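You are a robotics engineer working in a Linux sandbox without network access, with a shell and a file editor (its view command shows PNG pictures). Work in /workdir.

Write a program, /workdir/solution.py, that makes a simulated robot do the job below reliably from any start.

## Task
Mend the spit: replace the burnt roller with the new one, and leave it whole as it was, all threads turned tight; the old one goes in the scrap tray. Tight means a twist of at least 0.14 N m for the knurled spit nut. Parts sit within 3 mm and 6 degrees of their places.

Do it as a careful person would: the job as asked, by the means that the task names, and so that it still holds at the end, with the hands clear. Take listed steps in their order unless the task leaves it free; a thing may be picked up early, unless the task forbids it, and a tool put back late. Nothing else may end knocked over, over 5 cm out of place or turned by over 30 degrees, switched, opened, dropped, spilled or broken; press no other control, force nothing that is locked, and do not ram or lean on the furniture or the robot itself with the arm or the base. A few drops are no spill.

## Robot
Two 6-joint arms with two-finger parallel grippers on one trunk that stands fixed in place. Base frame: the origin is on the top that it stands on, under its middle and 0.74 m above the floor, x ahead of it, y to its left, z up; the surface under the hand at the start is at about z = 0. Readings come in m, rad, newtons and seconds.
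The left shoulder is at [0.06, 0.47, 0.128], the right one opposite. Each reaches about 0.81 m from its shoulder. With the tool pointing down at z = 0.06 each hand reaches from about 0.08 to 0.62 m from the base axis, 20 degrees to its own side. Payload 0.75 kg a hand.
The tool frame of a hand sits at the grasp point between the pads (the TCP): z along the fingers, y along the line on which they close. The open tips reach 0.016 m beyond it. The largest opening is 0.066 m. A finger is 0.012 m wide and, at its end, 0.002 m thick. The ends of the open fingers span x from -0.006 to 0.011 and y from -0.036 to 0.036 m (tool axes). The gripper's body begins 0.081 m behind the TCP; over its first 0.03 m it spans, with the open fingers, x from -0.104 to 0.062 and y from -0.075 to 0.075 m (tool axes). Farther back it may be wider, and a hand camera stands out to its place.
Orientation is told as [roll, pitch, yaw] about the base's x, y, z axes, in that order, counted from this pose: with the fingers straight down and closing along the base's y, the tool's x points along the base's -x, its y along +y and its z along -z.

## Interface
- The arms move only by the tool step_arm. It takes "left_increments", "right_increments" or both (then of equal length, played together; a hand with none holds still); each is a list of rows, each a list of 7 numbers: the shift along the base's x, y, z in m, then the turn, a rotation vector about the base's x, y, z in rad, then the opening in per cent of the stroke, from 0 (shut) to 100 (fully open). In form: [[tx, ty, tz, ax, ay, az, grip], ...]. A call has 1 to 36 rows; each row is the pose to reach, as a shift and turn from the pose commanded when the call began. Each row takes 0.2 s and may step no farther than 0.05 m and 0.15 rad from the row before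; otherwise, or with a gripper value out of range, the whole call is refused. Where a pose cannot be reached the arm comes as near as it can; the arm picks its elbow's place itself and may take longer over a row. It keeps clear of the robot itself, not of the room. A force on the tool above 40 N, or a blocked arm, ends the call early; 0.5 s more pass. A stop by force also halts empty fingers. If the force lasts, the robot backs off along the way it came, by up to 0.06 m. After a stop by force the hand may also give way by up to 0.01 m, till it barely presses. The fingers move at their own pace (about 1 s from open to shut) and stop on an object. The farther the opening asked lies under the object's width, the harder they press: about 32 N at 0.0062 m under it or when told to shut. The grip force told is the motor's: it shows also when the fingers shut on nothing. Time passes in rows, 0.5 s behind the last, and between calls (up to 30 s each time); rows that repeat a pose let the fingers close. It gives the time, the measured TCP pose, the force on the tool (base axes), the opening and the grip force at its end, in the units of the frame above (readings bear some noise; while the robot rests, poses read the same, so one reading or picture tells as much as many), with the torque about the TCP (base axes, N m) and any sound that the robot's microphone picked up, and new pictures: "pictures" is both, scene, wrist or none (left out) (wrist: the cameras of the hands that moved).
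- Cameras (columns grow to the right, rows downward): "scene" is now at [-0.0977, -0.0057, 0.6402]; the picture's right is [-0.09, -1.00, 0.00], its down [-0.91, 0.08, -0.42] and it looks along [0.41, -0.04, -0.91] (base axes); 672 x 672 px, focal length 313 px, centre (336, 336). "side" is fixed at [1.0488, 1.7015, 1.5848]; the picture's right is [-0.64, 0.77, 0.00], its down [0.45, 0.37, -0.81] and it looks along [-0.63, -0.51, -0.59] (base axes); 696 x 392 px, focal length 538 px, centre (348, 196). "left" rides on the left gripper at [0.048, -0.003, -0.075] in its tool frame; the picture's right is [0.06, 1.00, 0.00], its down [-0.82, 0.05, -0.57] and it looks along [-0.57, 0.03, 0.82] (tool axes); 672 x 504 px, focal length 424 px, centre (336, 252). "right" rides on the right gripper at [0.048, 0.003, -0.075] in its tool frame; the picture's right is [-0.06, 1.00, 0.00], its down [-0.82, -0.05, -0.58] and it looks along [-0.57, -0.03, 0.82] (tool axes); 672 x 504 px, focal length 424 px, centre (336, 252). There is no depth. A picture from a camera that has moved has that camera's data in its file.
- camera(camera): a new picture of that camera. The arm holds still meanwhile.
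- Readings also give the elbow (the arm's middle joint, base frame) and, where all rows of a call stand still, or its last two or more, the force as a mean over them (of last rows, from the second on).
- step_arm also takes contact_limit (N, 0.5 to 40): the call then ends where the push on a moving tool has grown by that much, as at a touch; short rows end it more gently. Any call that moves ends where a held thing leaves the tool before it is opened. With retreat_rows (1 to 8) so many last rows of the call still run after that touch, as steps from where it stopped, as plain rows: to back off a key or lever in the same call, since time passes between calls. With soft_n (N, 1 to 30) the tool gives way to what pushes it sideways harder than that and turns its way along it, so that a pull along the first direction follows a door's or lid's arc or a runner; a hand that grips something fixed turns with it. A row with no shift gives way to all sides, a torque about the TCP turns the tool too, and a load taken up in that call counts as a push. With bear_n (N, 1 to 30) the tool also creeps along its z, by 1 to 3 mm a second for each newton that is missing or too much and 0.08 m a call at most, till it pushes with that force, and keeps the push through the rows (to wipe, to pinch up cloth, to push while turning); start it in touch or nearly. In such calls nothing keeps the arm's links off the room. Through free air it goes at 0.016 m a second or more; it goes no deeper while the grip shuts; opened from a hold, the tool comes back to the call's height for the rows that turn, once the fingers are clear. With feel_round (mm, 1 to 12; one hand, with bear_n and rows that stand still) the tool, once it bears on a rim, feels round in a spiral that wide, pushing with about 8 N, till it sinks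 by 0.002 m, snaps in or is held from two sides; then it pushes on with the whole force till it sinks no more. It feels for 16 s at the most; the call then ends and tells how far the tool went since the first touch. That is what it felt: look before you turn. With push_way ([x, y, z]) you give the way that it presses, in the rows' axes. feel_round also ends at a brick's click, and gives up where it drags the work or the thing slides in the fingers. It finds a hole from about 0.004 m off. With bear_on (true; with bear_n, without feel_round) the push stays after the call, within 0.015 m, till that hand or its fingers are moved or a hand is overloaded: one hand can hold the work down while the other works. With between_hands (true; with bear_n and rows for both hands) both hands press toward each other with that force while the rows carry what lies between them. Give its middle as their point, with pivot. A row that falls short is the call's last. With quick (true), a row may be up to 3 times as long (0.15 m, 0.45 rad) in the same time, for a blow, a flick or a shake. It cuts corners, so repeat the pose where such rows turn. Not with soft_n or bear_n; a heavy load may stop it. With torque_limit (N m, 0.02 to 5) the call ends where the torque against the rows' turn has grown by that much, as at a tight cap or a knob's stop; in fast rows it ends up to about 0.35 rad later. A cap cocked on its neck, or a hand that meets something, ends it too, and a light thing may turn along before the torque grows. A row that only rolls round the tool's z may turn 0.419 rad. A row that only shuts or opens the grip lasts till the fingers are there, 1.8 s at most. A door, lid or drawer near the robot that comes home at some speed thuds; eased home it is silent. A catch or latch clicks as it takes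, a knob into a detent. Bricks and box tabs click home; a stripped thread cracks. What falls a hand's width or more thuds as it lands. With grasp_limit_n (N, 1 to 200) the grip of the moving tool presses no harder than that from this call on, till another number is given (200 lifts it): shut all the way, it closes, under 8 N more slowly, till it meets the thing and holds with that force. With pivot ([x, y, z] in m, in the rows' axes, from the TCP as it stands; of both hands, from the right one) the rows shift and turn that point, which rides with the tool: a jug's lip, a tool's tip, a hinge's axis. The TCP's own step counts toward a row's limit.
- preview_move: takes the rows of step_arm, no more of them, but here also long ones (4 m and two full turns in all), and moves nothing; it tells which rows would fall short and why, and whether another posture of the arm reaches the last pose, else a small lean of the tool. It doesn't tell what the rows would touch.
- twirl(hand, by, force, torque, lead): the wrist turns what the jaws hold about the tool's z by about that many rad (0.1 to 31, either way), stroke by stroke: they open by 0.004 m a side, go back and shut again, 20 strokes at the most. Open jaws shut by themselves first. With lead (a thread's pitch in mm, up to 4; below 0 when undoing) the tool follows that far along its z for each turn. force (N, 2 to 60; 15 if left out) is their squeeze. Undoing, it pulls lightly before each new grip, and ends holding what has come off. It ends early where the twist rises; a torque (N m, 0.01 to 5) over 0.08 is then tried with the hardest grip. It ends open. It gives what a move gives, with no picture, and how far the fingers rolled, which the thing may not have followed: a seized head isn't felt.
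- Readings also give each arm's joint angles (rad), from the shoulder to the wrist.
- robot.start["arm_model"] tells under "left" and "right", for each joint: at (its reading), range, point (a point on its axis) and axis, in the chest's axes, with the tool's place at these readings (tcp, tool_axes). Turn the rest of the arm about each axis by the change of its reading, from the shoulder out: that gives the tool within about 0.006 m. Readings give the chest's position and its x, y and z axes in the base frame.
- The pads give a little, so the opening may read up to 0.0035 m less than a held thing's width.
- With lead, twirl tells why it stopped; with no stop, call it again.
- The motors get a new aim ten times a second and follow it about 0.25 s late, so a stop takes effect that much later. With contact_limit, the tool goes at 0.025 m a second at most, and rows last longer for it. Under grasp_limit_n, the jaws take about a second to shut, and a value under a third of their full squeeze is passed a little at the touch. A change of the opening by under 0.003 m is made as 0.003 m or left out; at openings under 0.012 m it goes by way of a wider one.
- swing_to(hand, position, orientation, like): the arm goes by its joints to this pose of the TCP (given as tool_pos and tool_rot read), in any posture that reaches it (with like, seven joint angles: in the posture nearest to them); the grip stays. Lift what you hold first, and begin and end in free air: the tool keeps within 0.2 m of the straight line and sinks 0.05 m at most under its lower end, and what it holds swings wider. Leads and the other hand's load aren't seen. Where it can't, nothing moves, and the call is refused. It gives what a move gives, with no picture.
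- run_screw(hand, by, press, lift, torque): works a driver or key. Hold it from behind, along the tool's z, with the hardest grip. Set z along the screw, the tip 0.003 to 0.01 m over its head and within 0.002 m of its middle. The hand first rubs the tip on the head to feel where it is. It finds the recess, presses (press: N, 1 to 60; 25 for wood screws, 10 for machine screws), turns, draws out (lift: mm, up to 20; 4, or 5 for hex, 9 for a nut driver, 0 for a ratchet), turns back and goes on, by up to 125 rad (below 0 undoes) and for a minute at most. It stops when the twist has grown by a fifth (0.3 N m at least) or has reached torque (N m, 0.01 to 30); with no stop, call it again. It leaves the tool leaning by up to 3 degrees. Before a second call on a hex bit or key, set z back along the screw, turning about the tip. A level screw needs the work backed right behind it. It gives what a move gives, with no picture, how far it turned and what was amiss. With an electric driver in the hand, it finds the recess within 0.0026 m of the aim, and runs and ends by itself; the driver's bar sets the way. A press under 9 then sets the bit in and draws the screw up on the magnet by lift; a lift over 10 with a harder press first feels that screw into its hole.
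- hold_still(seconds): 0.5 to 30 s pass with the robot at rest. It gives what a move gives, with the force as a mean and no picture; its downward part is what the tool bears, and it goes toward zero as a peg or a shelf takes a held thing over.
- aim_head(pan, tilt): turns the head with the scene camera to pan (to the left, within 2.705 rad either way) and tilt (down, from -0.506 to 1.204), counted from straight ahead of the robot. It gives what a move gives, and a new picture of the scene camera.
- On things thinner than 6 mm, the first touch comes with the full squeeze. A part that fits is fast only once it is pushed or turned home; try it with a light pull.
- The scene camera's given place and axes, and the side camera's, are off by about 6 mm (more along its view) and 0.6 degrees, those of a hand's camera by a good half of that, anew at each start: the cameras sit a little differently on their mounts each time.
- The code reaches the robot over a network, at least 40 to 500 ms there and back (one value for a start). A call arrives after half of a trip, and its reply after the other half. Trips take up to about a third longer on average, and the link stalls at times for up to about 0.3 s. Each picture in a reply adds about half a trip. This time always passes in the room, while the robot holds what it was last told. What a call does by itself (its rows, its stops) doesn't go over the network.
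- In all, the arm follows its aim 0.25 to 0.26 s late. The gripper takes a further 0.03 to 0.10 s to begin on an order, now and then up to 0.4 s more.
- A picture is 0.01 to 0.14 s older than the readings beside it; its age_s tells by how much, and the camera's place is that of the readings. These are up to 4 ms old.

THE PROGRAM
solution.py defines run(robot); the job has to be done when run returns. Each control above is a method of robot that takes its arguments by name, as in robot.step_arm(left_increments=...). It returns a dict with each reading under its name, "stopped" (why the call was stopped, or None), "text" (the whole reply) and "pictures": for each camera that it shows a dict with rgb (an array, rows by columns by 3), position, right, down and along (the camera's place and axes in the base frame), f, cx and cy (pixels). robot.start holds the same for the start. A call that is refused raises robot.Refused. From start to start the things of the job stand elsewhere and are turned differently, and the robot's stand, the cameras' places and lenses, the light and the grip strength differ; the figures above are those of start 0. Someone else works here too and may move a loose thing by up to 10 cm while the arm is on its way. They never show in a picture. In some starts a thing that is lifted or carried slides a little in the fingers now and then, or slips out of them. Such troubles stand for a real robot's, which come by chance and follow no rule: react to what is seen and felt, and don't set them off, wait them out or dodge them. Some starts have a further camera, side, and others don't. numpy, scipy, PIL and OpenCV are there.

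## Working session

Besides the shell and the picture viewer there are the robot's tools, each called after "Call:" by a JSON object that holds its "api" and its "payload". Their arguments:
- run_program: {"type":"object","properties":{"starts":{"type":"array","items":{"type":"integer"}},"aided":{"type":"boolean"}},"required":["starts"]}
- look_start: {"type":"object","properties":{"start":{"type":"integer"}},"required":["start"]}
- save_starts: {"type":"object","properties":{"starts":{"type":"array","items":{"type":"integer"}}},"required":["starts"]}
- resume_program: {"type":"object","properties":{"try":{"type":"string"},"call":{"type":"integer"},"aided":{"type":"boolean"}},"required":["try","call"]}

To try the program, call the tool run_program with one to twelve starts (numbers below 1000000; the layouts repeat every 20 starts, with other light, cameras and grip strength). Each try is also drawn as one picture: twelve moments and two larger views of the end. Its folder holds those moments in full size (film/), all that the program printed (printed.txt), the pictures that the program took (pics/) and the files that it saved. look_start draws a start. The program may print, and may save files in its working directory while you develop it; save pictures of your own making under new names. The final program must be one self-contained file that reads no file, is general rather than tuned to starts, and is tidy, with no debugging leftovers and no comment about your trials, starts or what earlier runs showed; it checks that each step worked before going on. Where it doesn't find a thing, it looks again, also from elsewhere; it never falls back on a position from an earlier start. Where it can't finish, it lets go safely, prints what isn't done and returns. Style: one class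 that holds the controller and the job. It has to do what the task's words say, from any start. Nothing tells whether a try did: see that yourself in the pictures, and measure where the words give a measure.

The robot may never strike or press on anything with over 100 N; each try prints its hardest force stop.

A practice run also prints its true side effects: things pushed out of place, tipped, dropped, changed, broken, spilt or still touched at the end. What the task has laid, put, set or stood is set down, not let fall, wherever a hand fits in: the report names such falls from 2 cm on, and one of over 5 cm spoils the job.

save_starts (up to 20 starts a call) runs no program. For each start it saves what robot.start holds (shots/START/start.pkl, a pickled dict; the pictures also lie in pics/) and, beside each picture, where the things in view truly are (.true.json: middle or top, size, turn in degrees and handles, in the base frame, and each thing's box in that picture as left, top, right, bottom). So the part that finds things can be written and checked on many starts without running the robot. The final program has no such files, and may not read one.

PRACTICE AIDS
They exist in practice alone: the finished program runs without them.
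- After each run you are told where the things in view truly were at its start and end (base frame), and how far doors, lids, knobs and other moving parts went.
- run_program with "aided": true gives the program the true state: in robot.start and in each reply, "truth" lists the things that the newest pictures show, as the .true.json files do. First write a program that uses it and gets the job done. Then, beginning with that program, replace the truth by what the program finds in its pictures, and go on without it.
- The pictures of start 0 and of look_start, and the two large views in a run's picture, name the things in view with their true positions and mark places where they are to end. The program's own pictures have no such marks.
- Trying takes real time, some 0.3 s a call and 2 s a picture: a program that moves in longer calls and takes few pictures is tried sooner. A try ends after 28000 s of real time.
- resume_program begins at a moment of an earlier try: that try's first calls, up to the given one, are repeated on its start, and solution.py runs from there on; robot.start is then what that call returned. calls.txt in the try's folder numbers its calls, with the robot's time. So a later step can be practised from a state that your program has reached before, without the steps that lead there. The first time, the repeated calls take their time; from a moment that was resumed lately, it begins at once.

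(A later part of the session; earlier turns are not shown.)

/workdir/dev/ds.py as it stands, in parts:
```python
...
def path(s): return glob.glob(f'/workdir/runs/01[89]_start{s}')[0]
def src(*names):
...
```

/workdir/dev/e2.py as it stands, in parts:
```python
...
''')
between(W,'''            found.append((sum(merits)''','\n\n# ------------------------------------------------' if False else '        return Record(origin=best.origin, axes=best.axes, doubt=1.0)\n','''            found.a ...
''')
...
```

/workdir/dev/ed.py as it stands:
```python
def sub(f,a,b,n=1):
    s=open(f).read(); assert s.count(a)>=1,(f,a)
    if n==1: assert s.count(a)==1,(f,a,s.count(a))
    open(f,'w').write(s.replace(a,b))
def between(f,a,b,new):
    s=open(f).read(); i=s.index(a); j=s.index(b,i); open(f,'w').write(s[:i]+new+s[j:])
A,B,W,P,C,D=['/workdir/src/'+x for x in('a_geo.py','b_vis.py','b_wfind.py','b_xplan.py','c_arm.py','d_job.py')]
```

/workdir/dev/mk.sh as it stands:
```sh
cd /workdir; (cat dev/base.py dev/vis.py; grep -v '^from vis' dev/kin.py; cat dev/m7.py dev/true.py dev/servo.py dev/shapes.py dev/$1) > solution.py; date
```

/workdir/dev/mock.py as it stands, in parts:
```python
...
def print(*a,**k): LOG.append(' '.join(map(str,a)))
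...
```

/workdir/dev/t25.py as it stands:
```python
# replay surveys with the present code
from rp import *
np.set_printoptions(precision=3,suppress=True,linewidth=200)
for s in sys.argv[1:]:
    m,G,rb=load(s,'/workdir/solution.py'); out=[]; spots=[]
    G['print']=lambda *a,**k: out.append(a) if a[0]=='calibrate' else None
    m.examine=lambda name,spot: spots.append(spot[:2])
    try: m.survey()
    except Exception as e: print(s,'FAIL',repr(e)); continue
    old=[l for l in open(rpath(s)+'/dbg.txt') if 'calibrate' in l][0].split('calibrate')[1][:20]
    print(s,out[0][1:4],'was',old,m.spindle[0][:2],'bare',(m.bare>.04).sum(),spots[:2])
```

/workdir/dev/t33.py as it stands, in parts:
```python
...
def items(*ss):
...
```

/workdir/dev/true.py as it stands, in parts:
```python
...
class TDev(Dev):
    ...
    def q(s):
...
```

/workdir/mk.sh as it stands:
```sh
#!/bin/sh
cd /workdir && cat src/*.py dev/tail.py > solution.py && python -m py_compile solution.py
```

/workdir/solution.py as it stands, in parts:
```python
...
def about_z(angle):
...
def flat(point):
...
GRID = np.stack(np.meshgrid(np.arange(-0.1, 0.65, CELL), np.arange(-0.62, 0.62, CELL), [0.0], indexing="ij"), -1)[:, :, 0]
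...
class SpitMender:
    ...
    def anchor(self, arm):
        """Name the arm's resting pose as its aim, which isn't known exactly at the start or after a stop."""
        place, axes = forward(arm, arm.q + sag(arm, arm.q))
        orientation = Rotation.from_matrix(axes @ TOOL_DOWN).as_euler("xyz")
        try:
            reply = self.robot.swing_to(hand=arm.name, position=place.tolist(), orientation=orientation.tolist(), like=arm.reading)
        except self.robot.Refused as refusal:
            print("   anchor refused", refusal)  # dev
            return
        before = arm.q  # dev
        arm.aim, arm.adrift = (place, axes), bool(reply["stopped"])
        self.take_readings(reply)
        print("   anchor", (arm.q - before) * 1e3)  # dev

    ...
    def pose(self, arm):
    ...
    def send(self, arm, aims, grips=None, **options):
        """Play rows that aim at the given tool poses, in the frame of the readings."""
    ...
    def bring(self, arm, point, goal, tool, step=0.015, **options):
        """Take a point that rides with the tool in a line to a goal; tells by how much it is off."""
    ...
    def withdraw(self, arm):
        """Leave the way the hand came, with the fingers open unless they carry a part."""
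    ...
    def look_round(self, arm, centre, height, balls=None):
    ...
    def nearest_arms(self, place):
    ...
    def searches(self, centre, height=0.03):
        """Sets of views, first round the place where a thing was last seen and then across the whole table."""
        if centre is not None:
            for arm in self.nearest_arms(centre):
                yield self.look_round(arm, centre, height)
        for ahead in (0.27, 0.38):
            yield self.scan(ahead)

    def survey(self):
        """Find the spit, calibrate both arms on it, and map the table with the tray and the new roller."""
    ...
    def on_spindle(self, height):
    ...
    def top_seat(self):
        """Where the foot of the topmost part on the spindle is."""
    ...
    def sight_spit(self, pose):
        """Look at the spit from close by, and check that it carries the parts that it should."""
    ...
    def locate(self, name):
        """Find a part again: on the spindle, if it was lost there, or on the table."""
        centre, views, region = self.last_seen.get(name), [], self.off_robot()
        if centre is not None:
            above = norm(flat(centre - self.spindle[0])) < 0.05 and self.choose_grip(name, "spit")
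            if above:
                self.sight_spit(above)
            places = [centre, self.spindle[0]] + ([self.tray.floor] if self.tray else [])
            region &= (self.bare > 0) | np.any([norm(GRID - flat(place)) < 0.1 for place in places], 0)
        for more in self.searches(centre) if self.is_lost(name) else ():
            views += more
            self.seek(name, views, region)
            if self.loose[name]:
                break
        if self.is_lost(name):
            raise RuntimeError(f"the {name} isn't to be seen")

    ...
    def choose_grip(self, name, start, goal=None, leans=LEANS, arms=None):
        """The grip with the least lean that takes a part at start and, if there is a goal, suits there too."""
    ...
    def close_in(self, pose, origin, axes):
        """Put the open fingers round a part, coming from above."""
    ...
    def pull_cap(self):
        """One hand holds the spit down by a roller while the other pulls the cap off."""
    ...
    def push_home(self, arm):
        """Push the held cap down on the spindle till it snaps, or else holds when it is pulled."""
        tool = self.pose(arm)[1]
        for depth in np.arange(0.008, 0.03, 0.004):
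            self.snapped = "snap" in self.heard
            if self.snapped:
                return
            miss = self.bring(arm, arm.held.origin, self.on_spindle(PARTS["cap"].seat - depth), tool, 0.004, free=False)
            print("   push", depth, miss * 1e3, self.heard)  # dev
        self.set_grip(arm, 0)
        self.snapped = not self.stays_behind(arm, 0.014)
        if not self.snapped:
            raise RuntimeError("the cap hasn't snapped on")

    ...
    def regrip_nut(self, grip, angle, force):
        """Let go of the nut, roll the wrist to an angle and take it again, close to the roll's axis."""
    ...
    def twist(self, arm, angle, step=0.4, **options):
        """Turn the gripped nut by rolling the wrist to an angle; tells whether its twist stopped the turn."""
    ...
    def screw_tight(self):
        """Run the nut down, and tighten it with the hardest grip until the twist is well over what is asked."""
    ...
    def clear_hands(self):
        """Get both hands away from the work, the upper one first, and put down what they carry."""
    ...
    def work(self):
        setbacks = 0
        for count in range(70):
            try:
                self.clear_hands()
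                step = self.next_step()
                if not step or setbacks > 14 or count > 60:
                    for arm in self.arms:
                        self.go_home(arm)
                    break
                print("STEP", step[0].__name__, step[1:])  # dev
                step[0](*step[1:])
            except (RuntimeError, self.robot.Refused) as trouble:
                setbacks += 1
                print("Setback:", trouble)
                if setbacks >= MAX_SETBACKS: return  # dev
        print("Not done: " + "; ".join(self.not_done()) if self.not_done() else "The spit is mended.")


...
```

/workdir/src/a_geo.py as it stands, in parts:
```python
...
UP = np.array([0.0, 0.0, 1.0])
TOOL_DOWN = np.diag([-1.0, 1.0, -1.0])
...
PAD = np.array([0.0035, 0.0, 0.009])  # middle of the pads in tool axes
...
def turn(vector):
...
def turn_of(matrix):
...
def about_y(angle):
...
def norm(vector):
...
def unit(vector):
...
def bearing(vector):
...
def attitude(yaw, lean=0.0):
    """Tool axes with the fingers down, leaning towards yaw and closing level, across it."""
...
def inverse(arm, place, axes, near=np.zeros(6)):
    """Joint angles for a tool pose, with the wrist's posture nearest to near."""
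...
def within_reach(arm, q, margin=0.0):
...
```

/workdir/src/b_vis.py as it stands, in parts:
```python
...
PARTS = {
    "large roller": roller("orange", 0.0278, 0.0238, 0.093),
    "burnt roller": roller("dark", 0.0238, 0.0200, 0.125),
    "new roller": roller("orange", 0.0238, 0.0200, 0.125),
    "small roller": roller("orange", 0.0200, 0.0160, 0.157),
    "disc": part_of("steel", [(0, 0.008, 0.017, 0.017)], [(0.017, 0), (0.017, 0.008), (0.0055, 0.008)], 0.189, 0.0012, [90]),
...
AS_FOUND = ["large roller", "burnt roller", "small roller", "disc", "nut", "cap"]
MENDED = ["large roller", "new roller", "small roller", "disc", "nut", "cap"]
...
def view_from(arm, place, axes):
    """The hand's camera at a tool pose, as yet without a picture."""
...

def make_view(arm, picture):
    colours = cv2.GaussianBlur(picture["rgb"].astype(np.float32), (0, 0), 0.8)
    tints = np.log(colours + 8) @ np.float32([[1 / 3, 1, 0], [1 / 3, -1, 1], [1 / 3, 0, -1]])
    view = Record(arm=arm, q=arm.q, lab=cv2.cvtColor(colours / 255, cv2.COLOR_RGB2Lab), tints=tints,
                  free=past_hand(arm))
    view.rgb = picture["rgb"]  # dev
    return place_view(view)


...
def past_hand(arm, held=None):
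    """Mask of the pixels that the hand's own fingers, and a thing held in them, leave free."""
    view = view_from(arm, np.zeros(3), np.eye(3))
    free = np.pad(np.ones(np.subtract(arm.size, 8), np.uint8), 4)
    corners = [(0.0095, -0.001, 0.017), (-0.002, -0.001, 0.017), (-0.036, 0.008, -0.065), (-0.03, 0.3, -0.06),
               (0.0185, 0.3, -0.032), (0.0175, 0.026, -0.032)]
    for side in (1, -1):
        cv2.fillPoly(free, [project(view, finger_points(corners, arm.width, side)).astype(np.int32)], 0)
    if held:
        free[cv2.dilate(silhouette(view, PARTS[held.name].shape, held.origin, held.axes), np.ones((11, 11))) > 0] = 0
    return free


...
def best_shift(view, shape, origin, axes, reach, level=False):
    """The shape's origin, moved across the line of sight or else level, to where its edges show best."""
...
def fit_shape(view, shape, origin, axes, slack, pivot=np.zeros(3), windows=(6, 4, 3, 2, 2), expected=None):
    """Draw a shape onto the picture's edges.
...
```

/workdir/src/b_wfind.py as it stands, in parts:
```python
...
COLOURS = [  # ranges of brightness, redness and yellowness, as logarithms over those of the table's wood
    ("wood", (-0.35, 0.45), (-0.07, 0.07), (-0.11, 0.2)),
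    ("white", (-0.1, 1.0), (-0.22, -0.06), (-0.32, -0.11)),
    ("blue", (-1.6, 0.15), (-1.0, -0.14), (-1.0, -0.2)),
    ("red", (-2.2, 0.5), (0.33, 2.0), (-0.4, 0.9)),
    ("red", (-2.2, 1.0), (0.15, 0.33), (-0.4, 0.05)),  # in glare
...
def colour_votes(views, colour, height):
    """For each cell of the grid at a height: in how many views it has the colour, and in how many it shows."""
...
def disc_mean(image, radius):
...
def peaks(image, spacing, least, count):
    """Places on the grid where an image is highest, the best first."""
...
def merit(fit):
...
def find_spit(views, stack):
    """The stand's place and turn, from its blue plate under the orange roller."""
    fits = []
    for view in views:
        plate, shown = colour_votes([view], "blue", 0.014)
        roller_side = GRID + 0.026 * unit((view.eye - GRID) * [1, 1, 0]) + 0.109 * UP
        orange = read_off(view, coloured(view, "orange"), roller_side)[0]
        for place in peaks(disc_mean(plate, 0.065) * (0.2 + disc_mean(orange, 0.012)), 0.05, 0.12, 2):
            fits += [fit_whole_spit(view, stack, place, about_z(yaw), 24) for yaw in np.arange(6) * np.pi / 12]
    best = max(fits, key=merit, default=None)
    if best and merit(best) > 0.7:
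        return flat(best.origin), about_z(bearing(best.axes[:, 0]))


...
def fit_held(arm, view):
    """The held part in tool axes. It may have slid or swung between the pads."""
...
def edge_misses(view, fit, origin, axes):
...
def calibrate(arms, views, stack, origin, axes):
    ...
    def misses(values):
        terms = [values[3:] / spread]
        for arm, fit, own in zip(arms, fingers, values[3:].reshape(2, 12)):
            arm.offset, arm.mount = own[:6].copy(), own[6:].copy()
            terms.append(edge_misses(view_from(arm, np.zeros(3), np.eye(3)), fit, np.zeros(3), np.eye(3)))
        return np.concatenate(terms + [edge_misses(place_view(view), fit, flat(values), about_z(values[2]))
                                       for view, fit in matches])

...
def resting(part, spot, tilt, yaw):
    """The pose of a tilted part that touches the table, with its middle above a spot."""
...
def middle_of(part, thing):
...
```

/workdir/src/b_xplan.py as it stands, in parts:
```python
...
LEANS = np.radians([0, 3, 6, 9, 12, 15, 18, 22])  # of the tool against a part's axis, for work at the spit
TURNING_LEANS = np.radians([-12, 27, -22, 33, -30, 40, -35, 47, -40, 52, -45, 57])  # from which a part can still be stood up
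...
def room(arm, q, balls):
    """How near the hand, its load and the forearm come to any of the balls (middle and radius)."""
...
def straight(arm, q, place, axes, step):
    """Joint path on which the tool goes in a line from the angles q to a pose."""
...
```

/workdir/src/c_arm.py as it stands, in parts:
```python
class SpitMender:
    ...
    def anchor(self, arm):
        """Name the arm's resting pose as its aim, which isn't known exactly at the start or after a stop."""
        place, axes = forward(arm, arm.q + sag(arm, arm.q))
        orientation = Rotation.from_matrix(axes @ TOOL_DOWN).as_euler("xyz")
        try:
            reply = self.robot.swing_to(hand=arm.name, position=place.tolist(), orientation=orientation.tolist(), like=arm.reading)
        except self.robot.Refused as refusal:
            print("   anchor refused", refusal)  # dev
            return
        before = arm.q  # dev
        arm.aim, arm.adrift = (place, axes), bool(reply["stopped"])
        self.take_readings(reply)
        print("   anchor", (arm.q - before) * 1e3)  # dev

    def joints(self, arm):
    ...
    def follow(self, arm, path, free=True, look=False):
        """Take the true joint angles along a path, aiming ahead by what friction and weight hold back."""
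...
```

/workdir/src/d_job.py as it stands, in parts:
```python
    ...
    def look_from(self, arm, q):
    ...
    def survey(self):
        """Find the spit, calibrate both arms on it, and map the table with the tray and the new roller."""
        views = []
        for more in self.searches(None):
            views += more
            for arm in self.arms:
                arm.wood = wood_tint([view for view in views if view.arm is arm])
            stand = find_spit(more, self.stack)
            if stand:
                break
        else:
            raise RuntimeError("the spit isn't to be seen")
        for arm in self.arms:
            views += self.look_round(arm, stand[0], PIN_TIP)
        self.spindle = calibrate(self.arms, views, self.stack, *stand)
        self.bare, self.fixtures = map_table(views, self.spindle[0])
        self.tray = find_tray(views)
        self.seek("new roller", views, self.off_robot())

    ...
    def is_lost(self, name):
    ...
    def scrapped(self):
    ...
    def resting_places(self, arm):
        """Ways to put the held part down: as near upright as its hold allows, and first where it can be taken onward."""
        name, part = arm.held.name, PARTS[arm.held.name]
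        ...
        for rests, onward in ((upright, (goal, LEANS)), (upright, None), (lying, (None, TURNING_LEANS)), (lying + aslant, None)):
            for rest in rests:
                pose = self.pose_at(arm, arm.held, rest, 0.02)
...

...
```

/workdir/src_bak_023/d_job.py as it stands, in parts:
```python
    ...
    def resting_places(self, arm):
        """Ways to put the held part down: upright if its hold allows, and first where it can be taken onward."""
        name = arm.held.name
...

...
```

View /workdir/v/a.png

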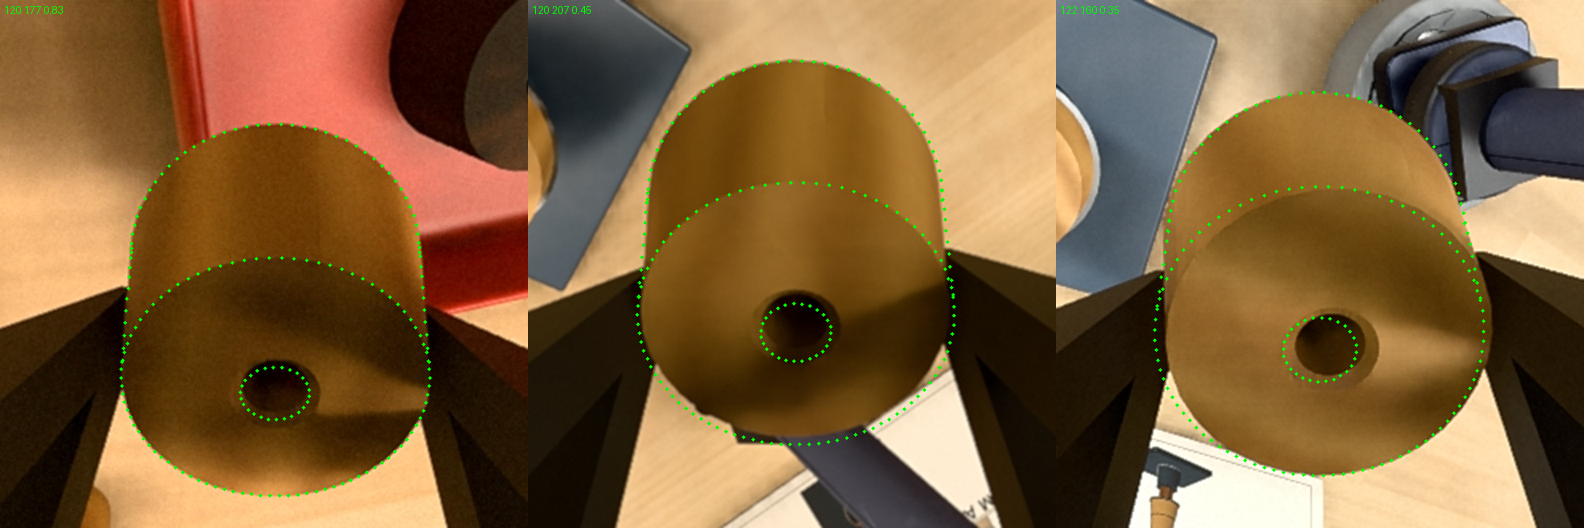

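```bash
cd /workdir/dev && cat > t34.py <<'EOF'
from t33 import *
np.set_printoptions(precision=1)
def fit2(arm,view,sx=.04,win=(12,8,6,4,3,2,2),T=((0,0,0),(.07,0,0),(-.07,0,0),(0,.1,0),(0,-.1,0))):
    own, held, part = Record(**{**vars(view), **vars(view_from(arm, np.zeros(3), np.eye(3)))}), arm.held, PARTS[arm.held.name]
    pivot = (PAD - held.origin) @ held.axes; F=[]
    for t in T:
        axes=turn(t)@held.axes; origin=PAD-axes@pivot
        F.append(fit_shape(own, part.shape, best_shift(own, part.shape, origin, axes, 30), axes, [0.003, 0.0005, 0.003, sx, 0.1, 0.02], pivot, win, (held.origin, held.axes)))
    return F
rng=np.random.default_rng(0); R=[]
for s,n,arm,v in items():
    a=fit_held(arm,v); F=fit2(arm,v); b=max(F+[a],key=lambda f:f.score); c=max(F,key=lambda f:f.score)
    if c.score-a.score>.05 or a.score-c.score>.05 or norm(c.origin-a.origin)>.0006: print(s,n,arm.held.name,f'{a.score:.2f}',[round(f.score,2) for f in F],(c.origin-a.origin)*1e3,np.degrees(turn_of(c.axes@a.axes.T)))
    # a part that has slid and swung
    o0,A0=arm.held.origin,arm.held.axes; pivot=(PAD-b.origin)@b.axes
    arm.held.axes=about_y(rng.uniform(-.17,.17))@b.axes; arm.held.origin=PAD-arm.held.axes@pivot+rng.uniform(-1,1,3)*[.003,0,.004]
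    a2=fit_held(arm,v); c2_=max(fit2(arm,v),key=lambda f:f.score)
    R.append([norm((f.origin-b.origin)[:2]) for f in(a2,c2_)]+[np.degrees(np.arccos(min(1,f.axes[:,2]@b.axes[:,2]))) for f in(a2,c2_)]+[a2.score,c2_.score])
R=np.array(R); print('bad',(R[:,:2]>.001).mean(0)*100,'tilt>3',(R[:,2:4]>3).mean(0)*100,'low',(R[:,4:]<.5).mean(0)*100)
EOF
python t34.py
```

```text
120 207 new roller 0.45 [np.float64(0.75), np.float64(0.64), np.float64(0.75), np.float64(0.31), np.float64(0.63)] [-0.2 -0.1  2.2] [ 0.1  0.7 -0. ]
122 160 new roller 0.35 [np.float64(0.67), np.float64(0.69), np.float64(0.45), np.float64(0.68), np.float64(0.69)] [ 0.  -0.4  0.3] [2.6 0.7 0. ]
bad [4.6 0. ] tilt>3 [16.5  4.6] low [7.3 0. ]
```

```bash
cd /workdir/dev && python - <<'EOF'
from ed import *
between(W,'    pivot = (PAD - held.origin) @ held.axes\n','def fit_fingers','''    pivot, fits = (PAD - held.origin) @ held.axes, []
    for swung in ((0, 0, 0), (0.07, 0, 0), (-0.07, 0, 0), (0, 0.1, 0), (0, -0.1, 0)):
        axes = turn(swung) @ held.axes
        fits.append(fit_shape(own, part.shape, best_shift(own, part.shape, PAD - axes @ pivot, axes, 30), axes,
                              [0.003, 0.0005, 0.003, 0.04, 0.1, 0.02], pivot, (12, 8, 6, 4, 3, 2, 2), (held.origin, held.axes)))
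    return max(fits, key=lambda fit: fit.score)


''')
EOF
cat > tail_torque.py <<'EOF'

Plain=SpitMender
class SpitMender(Plain):
    def trace(s,grip,sign,n,label):
        arm=grip.arm; level=grip.at[5]-arm.offset[5]
        s.regrip_nut(grip,level-.5*sign,200); q0=arm.q[5]; out=[]
        for k in range(n):
            p,A=arm.aim; a=(p,A@about_z(.03*sign)); r=s.send(arm,[a,a]); ax=s.pose(arm)[1][:,2]
            out.append((abs(arm.q[5]-q0),float(np.dot(r[arm.name+'_ft_torque'],ax))))
        builtins.print(label,' '.join(f'{a:.2f}:{t:.2f}' for a,t in out))
    def work(s):
        s.survey(); s.pull_cap(); s.clear_hands()
        grip=s.choose_grip('nut','spit'); s.sight_spit(grip); s.close_in(grip,s.top_seat(),s.spindle[1])
        s.trace(grip,-1,24,'as found')
        s.regrip_nut(grip,s.ROLL,16); s.twist(grip.arm,-s.ROLL+np.random.default_rng(int(s.arms[0].offset[0]*1e6)%1000).uniform(0,3)); s.tight=False; s.withdraw(grip.arm)
        s.screw_tight(); s.close_in(grip,s.top_seat(),s.spindle[1])
        s.trace(grip,-1,36,'retightened'); s.withdraw(grip.arm)
EOF
cd .. && cat src/*.py dev/tail.py dev/tail_torque.py > solution.py && python -m py_compile solution.py
```

```text
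(no output)
```

Call:
{"api": "run_program", "payload": {"starts": [185,189,193,194], "aided": true}}

```text
start 185: the program ran to its end; ended at 309 s after 165 calls; force stops 0; side effects: none; picture: runs/025_start185/film.png
truly, at the start (base frame, m): spit stand middle [0.195, -0.008, 0.03], turned -3.0 degrees; spit spindle middle [0.195, -0.008, 0.121], turned -3.0 degrees; large roller middle [0.195, -0.008, 0.109], turned -3.0 degrees; new roller middle [0.15, 0.299, 0.026], turned -46.0 degrees; small roller middle [0.195, -0.008, 0.173], turned -3.0 degrees; end disc middle [0.195, -0.008, 0.193], turned -3.0 degrees; knurled spit nut middle [0.195, -0.008, 0.205], turned -3.0 degrees; spit end cap middle [0.195, -0.008, 0.225], turned -3.0 degrees; burnt roller middle [0.195, -0.008, 0.141], turned -3.0 degrees; cone spit scrap top [0.331, 0.234, 0.004], turned 45.0 degrees; scrap tray middle [0.331, 0.234, 0.018], turned 45.0 degrees; roller board middle [0.176, 0.261, 0.01], turned 44.0 degrees
truly, at the end (base frame, m): spit stand middle [0.195, -0.008, 0.03], turned -3.0 degrees; spit spindle middle [0.195, -0.008, 0.121], turned -3.0 degrees; large roller middle [0.195, -0.008, 0.109], turned -2.0 degrees; new roller middle [0.15, 0.299, 0.026], turned -46.0 degrees; small roller middle [0.195, -0.008, 0.173], turned -2.0 degrees; end disc middle [0.196, -0.008, 0.193], turned -2.0 degrees; knurled spit nut middle [0.195, -0.008, 0.205], turned 55.0 degrees; spit end cap middle [0.232, -0.159, 0.012], turned 13.0 degrees; burnt roller middle [0.195, -0.008, 0.141], turned -2.0 degrees; cone spit scrap top [0.331, 0.234, 0.004], turned 45.0 degrees; roller board middle [0.176, 0.261, 0.01], turned 44.0 degrees; scrap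 tray middle [0.331, 0.234, 0.018], turned 45.0 degrees; cone spit leaflet middle [-0.179, 0.105, 0.133], turned 55.0 degrees
as found 0.03:0.03 0.05:0.14 0.07:0.27 0.10:0.27 0.13:0.28 0.16:0.29 0.19:0.26 0.22:0.25 0.25:0.26 0.29:0.21 0.32:0.18 0.34:0.19 0.38:0.18 0.41:0.15 0.44:0.10 0.47:0.12 0.50:0.10 0.54:0.06 0.56:0.07 0.60:0.05 0.63:0.09 0.66:0.10 0.69:0.03 0.72:0.06
retightened 0.02:-0.02 0.05:0.02 0.09:0.06 0.11:0.00 0.13:0.23 0.16:0.30 0.19:0.31 0.22:0.29 0.25:0.32 0.28:0.28 0.31:0.21 0.34:0.24 0.37:0.23 0.40:0.23 0.43:0.21 0.46:0.15 0.50:0.16 0.53:0.10 0.56:0.11 0.59:0.09 0.63:0.07 0.65:0.08 0.69:0.07 0.71:0.08 0.75:0.05 0.77:0.08 0.81:0.06 0.83:0.06 0.86:0.03 0.90:0.04 0.92:0.07 0.96:0.09 0.98:0.05 1.01:0.02 1.04:0.06 1.08:0.07

start 189: the program ran to its end; ended at 264 s after 157 calls; force stops 0; side effects: none; picture: runs/025_start189/film.png
truly, at the start (base frame, m): spit stand middle [0.188, -0.017, 0.03], turned 35.0 degrees; spit spindle middle [0.188, -0.017, 0.121], turned 35.0 degrees; large roller middle [0.188, -0.017, 0.109], turned 35.0 degrees; new roller middle [0.124, 0.252, 0.026], turned 167.0 degrees; small roller middle [0.188, -0.017, 0.173], turned 35.0 degrees; end disc middle [0.188, -0.017, 0.193], turned 35.0 degrees; knurled spit nut middle [0.188, -0.017, 0.205], turned 35.0 degrees; spit end cap middle [0.188, -0.017, 0.225], turned 35.0 degrees; burnt roller middle [0.188, -0.017, 0.141], turned 35.0 degrees; cone spit scrap top [0.274, 0.158, 0.004], turned 42.0 degrees; scrap tray middle [0.274, 0.158, 0.018], turned 42.0 degrees; roller board middle [0.13, 0.285, 0.01], turned 67.0 degrees
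truly, at the end (base frame, m): spit stand middle [0.188, -0.017, 0.03], turned 35.0 degrees; spit spindle middle [0.188, -0.017, 0.121], turned 37.0 degrees; large roller middle [0.188, -0.017, 0.109], turned 38.0 degrees; new roller middle [0.124, 0.252, 0.026], turned 167.0 degrees; small roller middle [0.188, -0.017, 0.173], turned 38.0 degrees; end disc middle [0.188, -0.017, 0.193], turned 38.0 degrees; knurled spit nut middle [0.188, -0.017, 0.205], turned 88.0 degrees; spit end cap middle [0.315, -0.106, 0.012], turned 19.0 degrees; burnt roller middle [0.188, -0.017, 0.141], turned 38.0 degrees; cone spit scrap top [0.274, 0.158, 0.004], turned 42.0 degrees; scrap tray middle [0.274, 0.158, 0.018], turned 42.0 degrees; roller board middle [0.13, 0.285, 0.01], turned 67.0 degrees; cone spit leaflet middle [-0.178, 0.105, 0.133], turned 39.0 degrees
as found 0.02:-0.03 0.05:0.04 0.08:0.11 0.11:0.06 0.13:0.17 0.16:0.25 0.19:0.30 0.22:0.30 0.25:0.32 0.28:0.30 0.31:0.30 0.34:0.22 0.37:0.28 0.40:0.24 0.43:0.23 0.47:0.19 0.50:0.12 0.53:0.16 0.56:0.10 0.59:0.06 0.62:0.08 0.66:0.08 0.68:0.03 0.72:0.06
retightened 0.02:0.01 0.06:0.04 0.08:0.02 0.12:0.02 0.14:0.09 0.17:0.23 0.19:0.29 0.22:0.31 0.25:0.29 0.28:0.30 0.31:0.30 0.34:0.25 0.37:0.24 0.40:0.20 0.43:0.19 0.46:0.18 0.49:0.15 0.53:0.12 0.56:0.15 0.59:0.11 0.63:0.11 0.66:0.02 0.69:0.06 0.72:0.03 0.75:0.05 0.78:0.08 0.80:0.07 0.84:0.03 0.87:0.04 0.89:0.01 0.93:0.05 0.95:0.05 0.98:0.08 1.01:0.11 1.04:0.04 1.07:0.07

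start 193: the program ran to its end; ended at 261 s after 165 calls; force stops 0; side effects: none; picture: runs/025_start193/film.png
truly, at the start (base frame, m): spit stand middle [0.208, 0.05, 0.03], turned 59.0 degrees; spit spindle middle [0.208, 0.05, 0.121], turned 59.0 degrees; large roller middle [0.208, 0.05, 0.109], turned 59.0 degrees; new roller middle [0.236, 0.26, 0.026], turned 129.0 degrees; small roller middle [0.208, 0.05, 0.173], turned 59.0 degrees; end disc middle [0.208, 0.05, 0.193], turned 59.0 degrees; knurled spit nut middle [0.208, 0.05, 0.205], turned 59.0 degrees; spit end cap middle [0.208, 0.05, 0.225], turned 59.0 degrees; burnt roller middle [0.208, 0.05, 0.141], turned 59.0 degrees; cone spit scrap top [0.386, 0.248, 0.004], turned 37.0 degrees; roller board middle [0.233, 0.304, 0.01], turned 34.0 degrees; scrap tray middle [0.386, 0.248, 0.018], turned 37.0 degrees
truly, at the end (base frame, m): spit stand middle [0.208, 0.05, 0.03], turned 59.0 degrees; spit spindle middle [0.208, 0.05, 0.121], turned 62.0 degrees; large roller middle [0.208, 0.05, 0.109], turned 62.0 degrees; new roller middle [0.236, 0.26, 0.026], turned 129.0 degrees; small roller middle [0.208, 0.05, 0.173], turned 62.0 degrees; end disc middle [0.208, 0.05, 0.193], turned 62.0 degrees; knurled spit nut middle [0.208, 0.05, 0.205], turned 118.0 degrees; spit end cap middle [0.151, 0.202, 0.012], turned 13.0 degrees; burnt roller middle [0.208, 0.05, 0.141], turned 62.0 degrees; cone spit scrap top [0.386, 0.248, 0.004], turned 37.0 degrees; roller board middle [0.233, 0.304, 0.01], turned 34.0 degrees; scrap tray middle [0.386, 0.248, 0.018], turned 37.0 degrees; cone spit leaflet middle [-0.123, 0.173, 0.133], turned 41.0 degrees
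as found 0.02:0.04 0.05:0.04 0.07:0.18 0.10:0.27 0.13:0.26 0.16:0.28 0.19:0.29 0.22:0.31 0.25:0.27 0.28:0.21 0.31:0.21 0.34:0.22 0.37:0.17 0.41:0.17 0.44:0.16 0.47:0.13 0.50:0.10 0.53:0.10 0.56:0.07 0.60:0.07 0.63:0.04 0.66:0.02 0.68:0.01 0.72:0.09
retightened 0.03:0.05 0.05:0.08 0.08:0.03 0.11:0.07 0.13:0.26 0.16:0.28 0.19:0.29 0.21:0.32 0.25:0.33 0.28:0.29 0.31:0.26 0.34:0.24 0.37:0.24 0.40:0.18 0.43:0.20 0.47:0.19 0.50:0.14 0.53:0.13 0.56:0.11 0.59:0.07 0.62:0.06 0.66:0.02 0.68:0.06 0.72:0.05 0.74:0.04 0.77:0.09 0.81:0.03 0.83:0.03 0.87:0.05 0.89:0.03 0.92:0.06 0.95:0.03 0.98:0.06 1.02:0.08 1.04:0.06 1.07:0.05

start 194: the program ran to its end; ended at 266 s after 161 calls; force stops 0; side effects: none; picture: runs/025_start194/film.png
truly, at the start (base frame, m): spit stand middle [0.143, -0.1, 0.03], turned 77.0 degrees; spit spindle middle [0.143, -0.1, 0.121], turned 77.0 degrees; large roller middle [0.143, -0.1, 0.109], turned 77.0 degrees; new roller middle [0.077, 0.22, 0.023], turned 27.0 degrees; small roller middle [0.143, -0.1, 0.173], turned 77.0 degrees; end disc middle [0.143, -0.1, 0.193], turned 77.0 degrees; knurled spit nut middle [0.143, -0.1, 0.205], turned 77.0 degrees; spit end cap middle [0.143, -0.1, 0.225], turned 77.0 degrees; burnt roller middle [0.143, -0.1, 0.141], turned 77.0 degrees; cone spit scrap top [0.23, 0.087, 0.004], turned 50.0 degrees
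truly, at the end (base frame, m): spit stand middle [0.143, -0.1, 0.03], turned 77.0 degrees; spit spindle middle [0.143, -0.1, 0.121], turned 80.0 degrees; large roller middle [0.143, -0.1, 0.109], turned 80.0 degrees; new roller middle [0.077, 0.22, 0.023], turned 27.0 degrees; small roller middle [0.143, -0.1, 0.173], turned 80.0 degrees; end disc middle [0.143, -0.1, 0.193], turned 80.0 degrees; knurled spit nut middle [0.143, -0.1, 0.205], turned 129.0 degrees; spit end cap middle [0.298, -0.13, 0.012], turned -29.0 degrees; burnt roller middle [0.143, -0.1, 0.141], turned 80.0 degrees; cone spit scrap top [0.23, 0.087, 0.004], turned 50.0 degrees; scrap tray middle [0.23, 0.087, 0.018], turned 50.0 degrees; roller board middle [0.122, 0.176, 0.01], turned 43.0 degrees; cone spit leaflet middle [-0.217, 0.075, 0.133], turned 42.0 degrees
as found 0.02:0.05 0.05:0.05 0.08:0.07 0.11:0.14 0.13:0.08 0.17:-0.00 0.20:0.02 0.22:0.19 0.24:0.29 0.27:0.31 0.30:0.27 0.33:0.25 0.36:0.28 0.39:0.27 0.42:0.28 0.46:0.27 0.48:0.25 0.52:0.28 0.55:0.22 0.58:0.18 0.61:0.19 0.64:0.17 0.68:0.16 0.70:0.11
retightened 0.03:0.02 0.05:0.03 0.09:0.03 0.12:0.04 0.15:0.00 0.17:0.10 0.20:0.21 0.22:0.28 0.25:0.30 0.28:0.33 0.31:0.30 0.34:0.33 0.37:0.30 0.40:0.28 0.43:0.23 0.46:0.23 0.49:0.23 0.53:0.22 0.56:0.16 0.59:0.18 0.62:0.16 0.65:0.17 0.68:0.10 0.71:0.12 0.74:0.14 0.77:0.12 0.80:0.09 0.83:0.12 0.86:0.11 0.89:0.15 0.92:0.13 0.95:0.08 0.98:0.13 1.01:0.10 1.05:0.11 1.07:0.13
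```

```bash
cd /workdir/dev && python - <<'EOF'
from ed import *
sub(D,'''            for arm in self.nearest_arms(centre):
                yield self.look_round(arm, centre, height)
''','''            yield from filter(None, (self.look_round(arm, centre, height) for arm in self.nearest_arms(centre)))
''')
sub(D,"norm(GRID - flat(place)) < 0.1 for place in places","norm(GRID - flat(place)) < 0.12 for place in places")
sub(D,"except (RuntimeError, self.robot.Refused) as trouble:","except (RuntimeError, ValueError, self.robot.Refused) as trouble:")
sub(C,'''        except self.robot.Refused as refusal:
            print("   anchor refused", refusal)  # dev
''','''        except self.robot.Refused:
            print("   anchor refused")  # dev
''')
sub(D,'''            miss = self.bring(arm, arm.held.origin, self.on_spindle(PARTS["cap"].seat - depth), tool, 0.004, free=False)
            print("   push", depth, miss * 1e3, self.heard)  # dev
''','''            self.bring(arm, arm.held.origin, self.on_spindle(PARTS["cap"].seat - depth), tool, 0.004, free=False)
            print("   push", depth, self.heard)  # dev
''')
EOF
cat > ../final.py <<'EOF'
"""build the final solution.py (no dev lines) and lint it"""
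import glob,ast,re,sys
text=''.join(l for f in sorted(glob.glob('/workdir/src/*.py')) for l in open(f) if not l.rstrip().endswith('# dev'))
out=sys.argv[1] if len(sys.argv)>1 else '/workdir/solution.py'
open(out,'w').write(text); tree=ast.parse(text)
for i,l in enumerate(text.split('\n'),1):
    if len(l)>125: print('long',i,len(l))
for fn in ast.walk(tree):
    if isinstance(fn,ast.FunctionDef):
        st={n.id for n in ast.walk(fn) if isinstance(n,ast.Name) and isinstance(n.ctx,ast.Store)}|{a.arg for a in fn.args.args}
        ld={n.id for n in ast.walk(fn) if isinstance(n,ast.Name) and isinstance(n.ctx,ast.Load)}
        if st-ld-{'_'}: print('unused in',fn.name,st-ld-{'_'})
        if len(re.findall(r'\b'+fn.name+r'\b',text))<2 and fn.name not in('run','__init__'): print('never called',fn.name)
for n in tree.body:
    if isinstance(n,ast.Assign) and len(re.findall(r'\b'+n.targets[0].id+r'\b',text))<2: print('unused',n.targets[0].id)
print(len(text.split('\n')),'lines; prints:',text.count('print('))
EOF
cd .. && python final.py /tmp/final.py
```

```text
long 471 126
long 476 128
long 567 129
long 593 126
long 600 128
long 706 131
long 781 131
long 921 128
long 922 127
long 1005 133
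long 1132 130
long 1134 129
long 1261 127
long 1264 133
unused in find_spit {'shown'}
unused in joints {'self'}
unused in view {'self'}
unused in aligned {'self'}
1456 lines; prints: 2
```

```bash
cd /workdir && awk 'length>120{print NR": "$0}' /tmp/final.py
```

```text
15: JOINT_RANGE = np.array([[-1.325, -1.0, 0.62, -1.3, -1.7, -2.95], [1.05, 1.15, 2.7, 1.3, 2.14, 2.95]])  # as of the left arm
118:     arm.focal, arm.centre, arm.size = picture["f"], np.array([picture["cx"], picture["cy"]]) - 0.5, picture["rgb"].shape[:2]
123:     return np.array(reply[name + "_tool_pos"]), Rotation.from_euler("xyz", reply[name + "_tool_rot"]).as_matrix() @ TOOL_DOWN
153:     "disc": part_of("steel", [(0, 0.008, 0.017, 0.017)], [(0.017, 0), (0.017, 0.008), (0.0055, 0.008)], 0.189, 0.0012, [90]),
155:                    [(0.005, 0), (0.0075, 0), (0.0137, 0.003), (0.0137, 0.014), (0.0042, 0.014)], 0.1977, 0.003, [90, 180]),
390: GRID = np.stack(np.meshgrid(np.arange(-0.1, 0.65, CELL), np.arange(-0.62, 0.62, CELL), [0.0], indexing="ij"), -1)[:, :, 0]
407:     masks = [cv2.inRange(view.tints, *(np.transpose(ranges) + view.arm.wood)) for name, *ranges in COLOURS if name == colour]
471:     own, held, part = Record(**{**vars(view), **vars(view_from(arm, np.zeros(3), np.eye(3)))}), arm.held, PARTS[arm.held.name]
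476:                               [0.003, 0.0005, 0.003, 0.04, 0.1, 0.02], pivot, (12, 8, 6, 4, 3, 2, 2), (held.origin, held.axes)))
567:     return [resting(part, spot + 0.002 * UP, tilt, yaw) for tilt, count in kinds for yaw in np.arange(count) * 2 * np.pi / count]
590:     """Where a loose part may be in a region, the likeliest first: patches of its colour and outline in several views."""
593:     patches = shown * np.array([ndimage.maximum_filter(disc_mean(share, part.radius) - disc_mean(share, 2.5 * part.radius), 3)
600:         merits = [merit(fit) for fit in fits if norm(middle_of(part, fit) - middle_of(part, best)) < 0.025 and merit(fit) > 0.6]
608: HAND = np.array([[(-0.008, -0.037, -0.015), (0.012, 0.037, 0.016)],  # boxes round the fingers and the body, in tool axes
613: TURNING_LEANS = np.radians([-12, 27, -22, 33, -30, 40, -35, 47, -40, 52, -45, 57])  # from which a part can still be stood up
681:         path.append(inverse(arm, place + low * UP, axes, angles) if low > 0.002 and min(q[4], goal[4]) > 0.4 else angles)
706:         axes = turn(sight * chance.uniform(-0.9, 0.9)) @ attitude(bearing(sight), np.arccos(-sight[2]) - chance.uniform(0.3, 0.55))
729:     return next((angles for angles in options if within_reach(arm, angles) and room(arm, angles, balls) > gap - 0.004), q)
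781:             reply = self.robot.swing_to(hand=arm.name, position=place.tolist(), orientation=orientation.tolist(), like=arm.reading)
809:             last = min((change + 2 * np.pi * laps * unit(change) for laps in (-1, 0, 1)), key=lambda way: norm(way - last))
921:         return [self.look_from(arm, inverse(arm, np.array([ahead, aside * arm.side, height]), attitude(-1.75 * arm.side, lean)))
922:                 for arm in self.arms[::-1] for aside, height, lean in ((0.36, 0.35, -0.3), (0.28, 0.36, 0), (0.2, 0.39, 0.38))]
1004:         missing = [name for name in dict.fromkeys(AS_FOUND[level:level + 1] + MENDED[level:level + 1]) if self.is_lost(name)]
1005:         return [self.stack + [name] for name in missing if name != "new roller" or self.scrapped()] + [self.stack[:-1]] * (level > 1)
1125:         return peaks(worth * (gap > radius + 0.018) * (np.abs(norm(out) - 0.4) < 0.16) * (out[..., 0] > 0.03), 0.025, 0, 150)
1128:         """Ways to put the held part down: as near upright as its hold allows, and first where it can be taken onward."""
1132:         lying, aslant = ([resting(part, spot, tilt, yaw * np.pi / 4) for tilt in tilts for spot in spots[:30] for yaw in range(8)]
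1134:         for rests, onward in ((upright, (goal, LEANS)), (upright, None), (lying, (None, TURNING_LEANS)), (lying + aslant, None)):
1208:         arm.held, self.loose[held.name] = None, Record(origin=rest.origin + flat(miss), axes=rest.axes, doubt=rest.doubt)
1261:         view = self.follow(arm, straight(arm, self.joints(arm), place + rise * axes[:, 2], tool, 0.007), free=False, look=True)
1264:         behind = "pop" in self.heard or lift[2] > rise / 2 and max(seated, lifted, key=lambda fit: fit.score).origin[2] < lift[2] / 2
```

```bash
cd /workdir/dev && cat > e3.py <<'EOF'
from ed import *
sub(A,'JOINT_RANGE = np.array([[-1.325, -1.0, 0.62, -1.3, -1.7, -2.95], [1.05, 1.15, 2.7, 1.3, 2.14, 2.95]])  # as of the left arm',
'''JOINT_RANGE = np.array([[-1.325, -1.0, 0.62, -1.3, -1.7, -2.95],  # as of the left arm
                        [1.05, 1.15, 2.7, 1.3, 2.14, 2.95]])''')
sub(A,'''    arm.focal, arm.centre, arm.size = picture["f"], np.array([picture["cx"], picture["cy"]]) - 0.5, picture["rgb"].shape[:2]
''','''    arm.focal, arm.centre = picture["f"], np.array([picture["cx"], picture["cy"]]) - 0.5
    arm.size = picture["rgb"].shape[:2]
''')
sub(A,'''    return np.array(reply[name + "_tool_pos"]), Rotation.from_euler("xyz", reply[name + "_tool_rot"]).as_matrix() @ TOOL_DOWN
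''','''    turned = Rotation.from_euler("xyz", reply[name + "_tool_rot"]).as_matrix()
    return np.array(reply[name + "_tool_pos"]), turned @ TOOL_DOWN
''')
sub(B,''', (0.0055, 0.008)], 0.189, 0.0012, [90]),''',''', (0.0055, 0.008)],
                    0.189, 0.0012, [90]),''')
sub(B,''', (0.0042, 0.014)], 0.1977, 0.003, [90, 180]),''',''', (0.0042, 0.014)],
                   0.1977, 0.003, [90, 180]),''')
sub(B,'''def make_view(arm, picture):''','''def in_tool_axes(arm):
    return view_from(arm, np.zeros(3), np.eye(3))


def make_view(arm, picture):''')
sub(B,"    view = view_from(arm, np.zeros(3), np.eye(3))\n","    view = in_tool_axes(arm)\n")
sub(W,"    view = view_from(arm, np.zeros(3), np.eye(3))\n","    view = in_tool_axes(arm)\n")
sub(W,"edge_misses(view_from(arm, np.zeros(3), np.eye(3)), fit","edge_misses(in_tool_axes(arm), fit")
sub(W,'''GRID = np.stack(np.meshgrid(np.arange(-0.1, 0.65, CELL), np.arange(-0.62, 0.62, CELL), [0.0], indexing="ij"), -1)[:, :, 0]''',
'''GRID = np.moveaxis(np.mgrid[-0.1:0.65:CELL, -0.62:0.62:CELL, 0:1][..., 0], 0, -1)  # places on the table''')
sub(W,'''    masks = [cv2.inRange(view.tints, *(np.transpose(ranges) + view.arm.wood)) for name, *ranges in COLOURS if name == colour]
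''','''    bounds = [np.transpose(ranges) + view.arm.wood for name, *ranges in COLOURS if name == colour]
    masks = [cv2.inRange(view.tints, low, high) for low, high in bounds]
''')
sub(W,"Record(**{**vars(view), **vars(view_from(arm, np.zeros(3), np.eye(3)))}), arm.held","Record(**{**vars(view), **vars(in_tool_axes(arm))}), arm.held")
sub(W,'''        fits.append(fit_shape(own, part.shape, best_shift(own, part.shape, PAD - axes @ pivot, axes, 30), axes,
                              [0.003, 0.0005, 0.003, 0.04, 0.1, 0.02], pivot, (12, 8, 6, 4, 3, 2, 2), (held.origin, held.axes)))
''','''        start = best_shift(own, part.shape, PAD - axes @ pivot, axes, 30)
        fits.append(fit_shape(own, part.shape, start, axes, [0.003, 0.0005, 0.003, 0.04, 0.1, 0.02], pivot,
                              (12, 8, 6, 4, 3, 2, 2), (held.origin, held.axes)))
''')
sub(W,'''    return [resting(part, spot + 0.002 * UP, tilt, yaw) for tilt, count in kinds for yaw in np.arange(count) * 2 * np.pi / count]
''','''    return [resting(part, spot + 0.002 * UP, tilt, yaw)
            for tilt, count in kinds for yaw in np.arange(count) * 2 * np.pi / count]
''')
sub(W,'"""Where a loose part may be in a region, the likeliest first: patches of its colour and outline in several views."""','"""Spots in a region where several views show a patch of a part\'s colour with its outline, the likeliest first."""')
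sub(W,'''    patches = shown * np.array([ndimage.maximum_filter(disc_mean(share, part.radius) - disc_mean(share, 2.5 * part.radius), 3)
                                for share in shares])
    found = []
''','''    patches = [disc_mean(share, part.radius) - disc_mean(share, 2.5 * part.radius) for share in shares]
    patches, found = shown * ndimage.maximum_filter(np.array(patches), (1, 3, 3)), []
''')
sub(W,'''        merits = [merit(fit) for fit in fits if norm(middle_of(part, fit) - middle_of(part, best)) < 0.025 and merit(fit) > 0.6]
''','''        middle = middle_of(part, best)
        merits = [merit(fit) for fit in fits if norm(middle_of(part, fit) - middle) < 0.025 and merit(fit) > 0.6]
''')
sub(W,"flat(middle_of(part, best))))","flat(middle)))")
sub(W,'''        plate, shown = colour_votes([view], "blue", 0.014)''','''        plate, _ = colour_votes([view], "blue", 0.014)''')
sub(P,"# boxes round the fingers and the body, in tool axes","# boxes round fingers and body, in tool axes")
sub(P,"# from which a part can still be stood up","# that can stand a part up")
sub(P,'''        path.append(inverse(arm, place + low * UP, axes, angles) if low > 0.002 and min(q[4], goal[4]) > 0.4 else angles)
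''','''        dips = low > 0.002 and min(q[4], goal[4]) > 0.4
        path.append(inverse(arm, place + low * UP, axes, angles) if dips else angles)
''')
sub(P,'''        axes = turn(sight * chance.uniform(-0.9, 0.9)) @ attitude(bearing(sight), np.arccos(-sight[2]) - chance.uniform(0.3, 0.55))
''','''        roll, slant = chance.uniform([-0.9, 0.3], [0.9, 0.55])
        axes = turn(sight * roll) @ attitude(bearing(sight), np.arccos(-sight[2]) - slant)
''')
sub(P,'''    return next((angles for angles in options if within_reach(arm, angles) and room(arm, angles, balls) > gap - 0.004), q)
''','''    safe = (angles for angles in options if within_reach(arm, angles) and room(arm, angles, balls) > gap - 0.004)
    return next(safe, q)
''')
sub(C,'''.as_euler("xyz")
        try:
            reply = self.robot.swing_to(hand=arm.name, position=place.tolist(), orientation=orientation.tolist(), like=arm.reading)
''','''.as_euler("xyz").tolist()
        try:
            reply = self.robot.swing_to(hand=arm.name, position=list(place), orientation=orientation, like=arm.reading)
'''.replace('position=list(place), orientation=orientation, like=arm.reading)','position=place.tolist(), orientation=orientation,\n                                        like=arm.reading)'))
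sub(C,'''            last = min((change + 2 * np.pi * laps * unit(change) for laps in (-1, 0, 1)), key=lambda way: norm(way - last))
''','''            ways = change + 2 * np.pi * np.outer([-1, 0, 1], unit(change))
            last = ways[norm(ways - last).argmin()]
''')
sub(D,'''        return [self.look_from(arm, inverse(arm, np.array([ahead, aside * arm.side, height]), attitude(-1.75 * arm.side, lean)))
                for arm in self.arms[::-1] for aside, height, lean in ((0.36, 0.35, -0.3), (0.28, 0.36, 0), (0.2, 0.39, 0.38))]
''','''        views = []
        for arm in self.arms[::-1]:
            for aside, height, lean in ((0.36, 0.35, -0.3), (0.28, 0.36, 0), (0.2, 0.39, 0.38)):
                place = np.array([ahead, aside * arm.side, height])
                views.append(self.look_from(arm, inverse(arm, place, attitude(-1.75 * arm.side, lean))))
        return views
''')
sub(D,'''        missing = [name for name in dict.fromkeys(AS_FOUND[level:level + 1] + MENDED[level:level + 1]) if self.is_lost(name)]
        return [self.stack + [name] for name in missing if name != "new roller" or self.scrapped()] + [self.stack[:-1]] * (level > 1)
''','''        above = (MENDED if self.scrapped() else AS_FOUND)[level:level + 1]
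        return [self.stack + [name] for name in above if self.is_lost(name)] + [self.stack[:-1]] * (level > 1)
''')
sub(D,'''        return peaks(worth * (gap > radius + 0.018) * (np.abs(norm(out) - 0.4) < 0.16) * (out[..., 0] > 0.03), 0.025, 0, 150)
''','''        reached = (np.abs(norm(out) - 0.4) < 0.16) & (out[..., 0] > 0.03)
        return peaks(worth * (gap > radius + 0.018) * reached, 0.025, 0, 150)
''')
sub(D,'"""Ways to put the held part down: as near upright as its hold allows, and first where it can be taken onward."""','"""Ways to put the held part down: upright if its hold allows, and first where it can be taken onward."""')
between(D,'        lying, aslant = (','            for rest in rests:','''        lying, aslant = ([resting(part, spot, tilt, yaw) for tilt in tilts for spot in spots[:30]
                          for yaw in np.arange(8) * np.pi / 4] for tilts in (part.tilts[:1], (1.2, 1.9, 2.3, 2.8)))
        choices = [(upright, (goal, LEANS)), (upright, None), (lying, (None, TURNING_LEANS)), (lying + aslant, None)]
        for rests, onward in choices:
''')
sub(D,'''        arm.held, self.loose[held.name] = None, Record(origin=rest.origin + flat(miss), axes=rest.axes, doubt=rest.doubt)
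''','''        self.loose[held.name] = Record(origin=rest.origin + flat(miss), axes=rest.axes, doubt=rest.doubt)
        arm.held = None
''')
sub(D,'''        view = self.follow(arm, straight(arm, self.joints(arm), place + rise * axes[:, 2], tool, 0.007), free=False, look=True)
''','''        path = straight(arm, self.joints(arm), place + rise * axes[:, 2], tool, 0.007)
        view = self.follow(arm, path, free=False, look=True)
''')
sub(D,'''        behind = "pop" in self.heard or lift[2] > rise / 2 and max(seated, lifted, key=lambda fit: fit.score).origin[2] < lift[2] / 2
''','''        foot = max(seated, lifted, key=lambda fit: fit.score).origin
        behind = "pop" in self.heard or lift[2] > rise / 2 and foot[2] < lift[2] / 2
''')
EOF
python e3.py && cd .. && python final.py /tmp/final.py && awk 'length>120{print NR": "$0}' /tmp/final.py; ./mk.sh; python - <<'EOF'
import numpy as np
CELL=.005
a=np.stack(np.meshgrid(np.arange(-0.1, 0.65, CELL), np.arange(-0.62, 0.62, CELL), [0.0], indexing="ij"), -1)[:, :, 0]
b=np.moveaxis(np.mgrid[-0.1:0.65:CELL, -0.62:0.62:CELL, 0:1][..., 0], 0, -1)
print(a.shape,b.shape,abs(a-b).max(),b.dtype,b.flags.c_contiguous)
EOF
cd dev; python t25.py 120 136 171; sed -i 's/find_part(views,PARTS\[.new roller.\],m.known_things(),norm(GRID)>.07)/None/' mock.py; ls /tmp/prep1* | wc -l; python mock.py 100 103 | cut -c1-200
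```

```text
unused in joints {'self'}
unused in view {'self'}
unused in aligned {'self'}
1482 lines; prints: 2
(150, 248, 3) (150, 248, 3) 1.1102230246251565e-15 float64 False
120 (13, 13, [0.97, 1.0]) was  13 13 [0.97, 1.0] [ [ 0.14 -0.1 ] bare 6212 [array([0.12, 0.17]), array([0.12, 0.17])]
136 (12, 12, [0.94, 0.99]) was  12 12 [0.94, 0.99]  [0.17 0.13] bare 9465 [array([0.3 , 0.31])]
171 (12, 12, [1.0, 0.99]) was  12 12 [1.0, 0.99] [ [ 0.2  -0.02] bare 6599 [array([0.22, 0.33]), array([0.22, 0.34])]
20
100 True t 542 pics 55 reach 6 room (np.float64(-0.013), "STEP transfer ('disc', 'spit')", 'right', array([ 0.14, -0.09,  0.25])) cpu 2 r6 r6 r6 r6 r6 l9 l6 r6 r6 r6 r6 r6 r6 []
101 True t 487 pics 49 reach 4 room (np.float64(-0.013), "STEP transfer ('disc', 'spit')", 'left', array([0.14, 0.05, 0.25])) cpu 2 l9 l9 l9 l9 l9 l9 l9 l9 l9 l9 l9 []
102 True t 500 pics 49 reach 4 room (np.float64(-0.013), "STEP transfer ('disc', 'spit')", 'right', array([ 0.19, -0.04,  0.25])) cpu 2 l15 r0 r0 r0 r0 r0 r0 r0 r0 r0 l18 []
```

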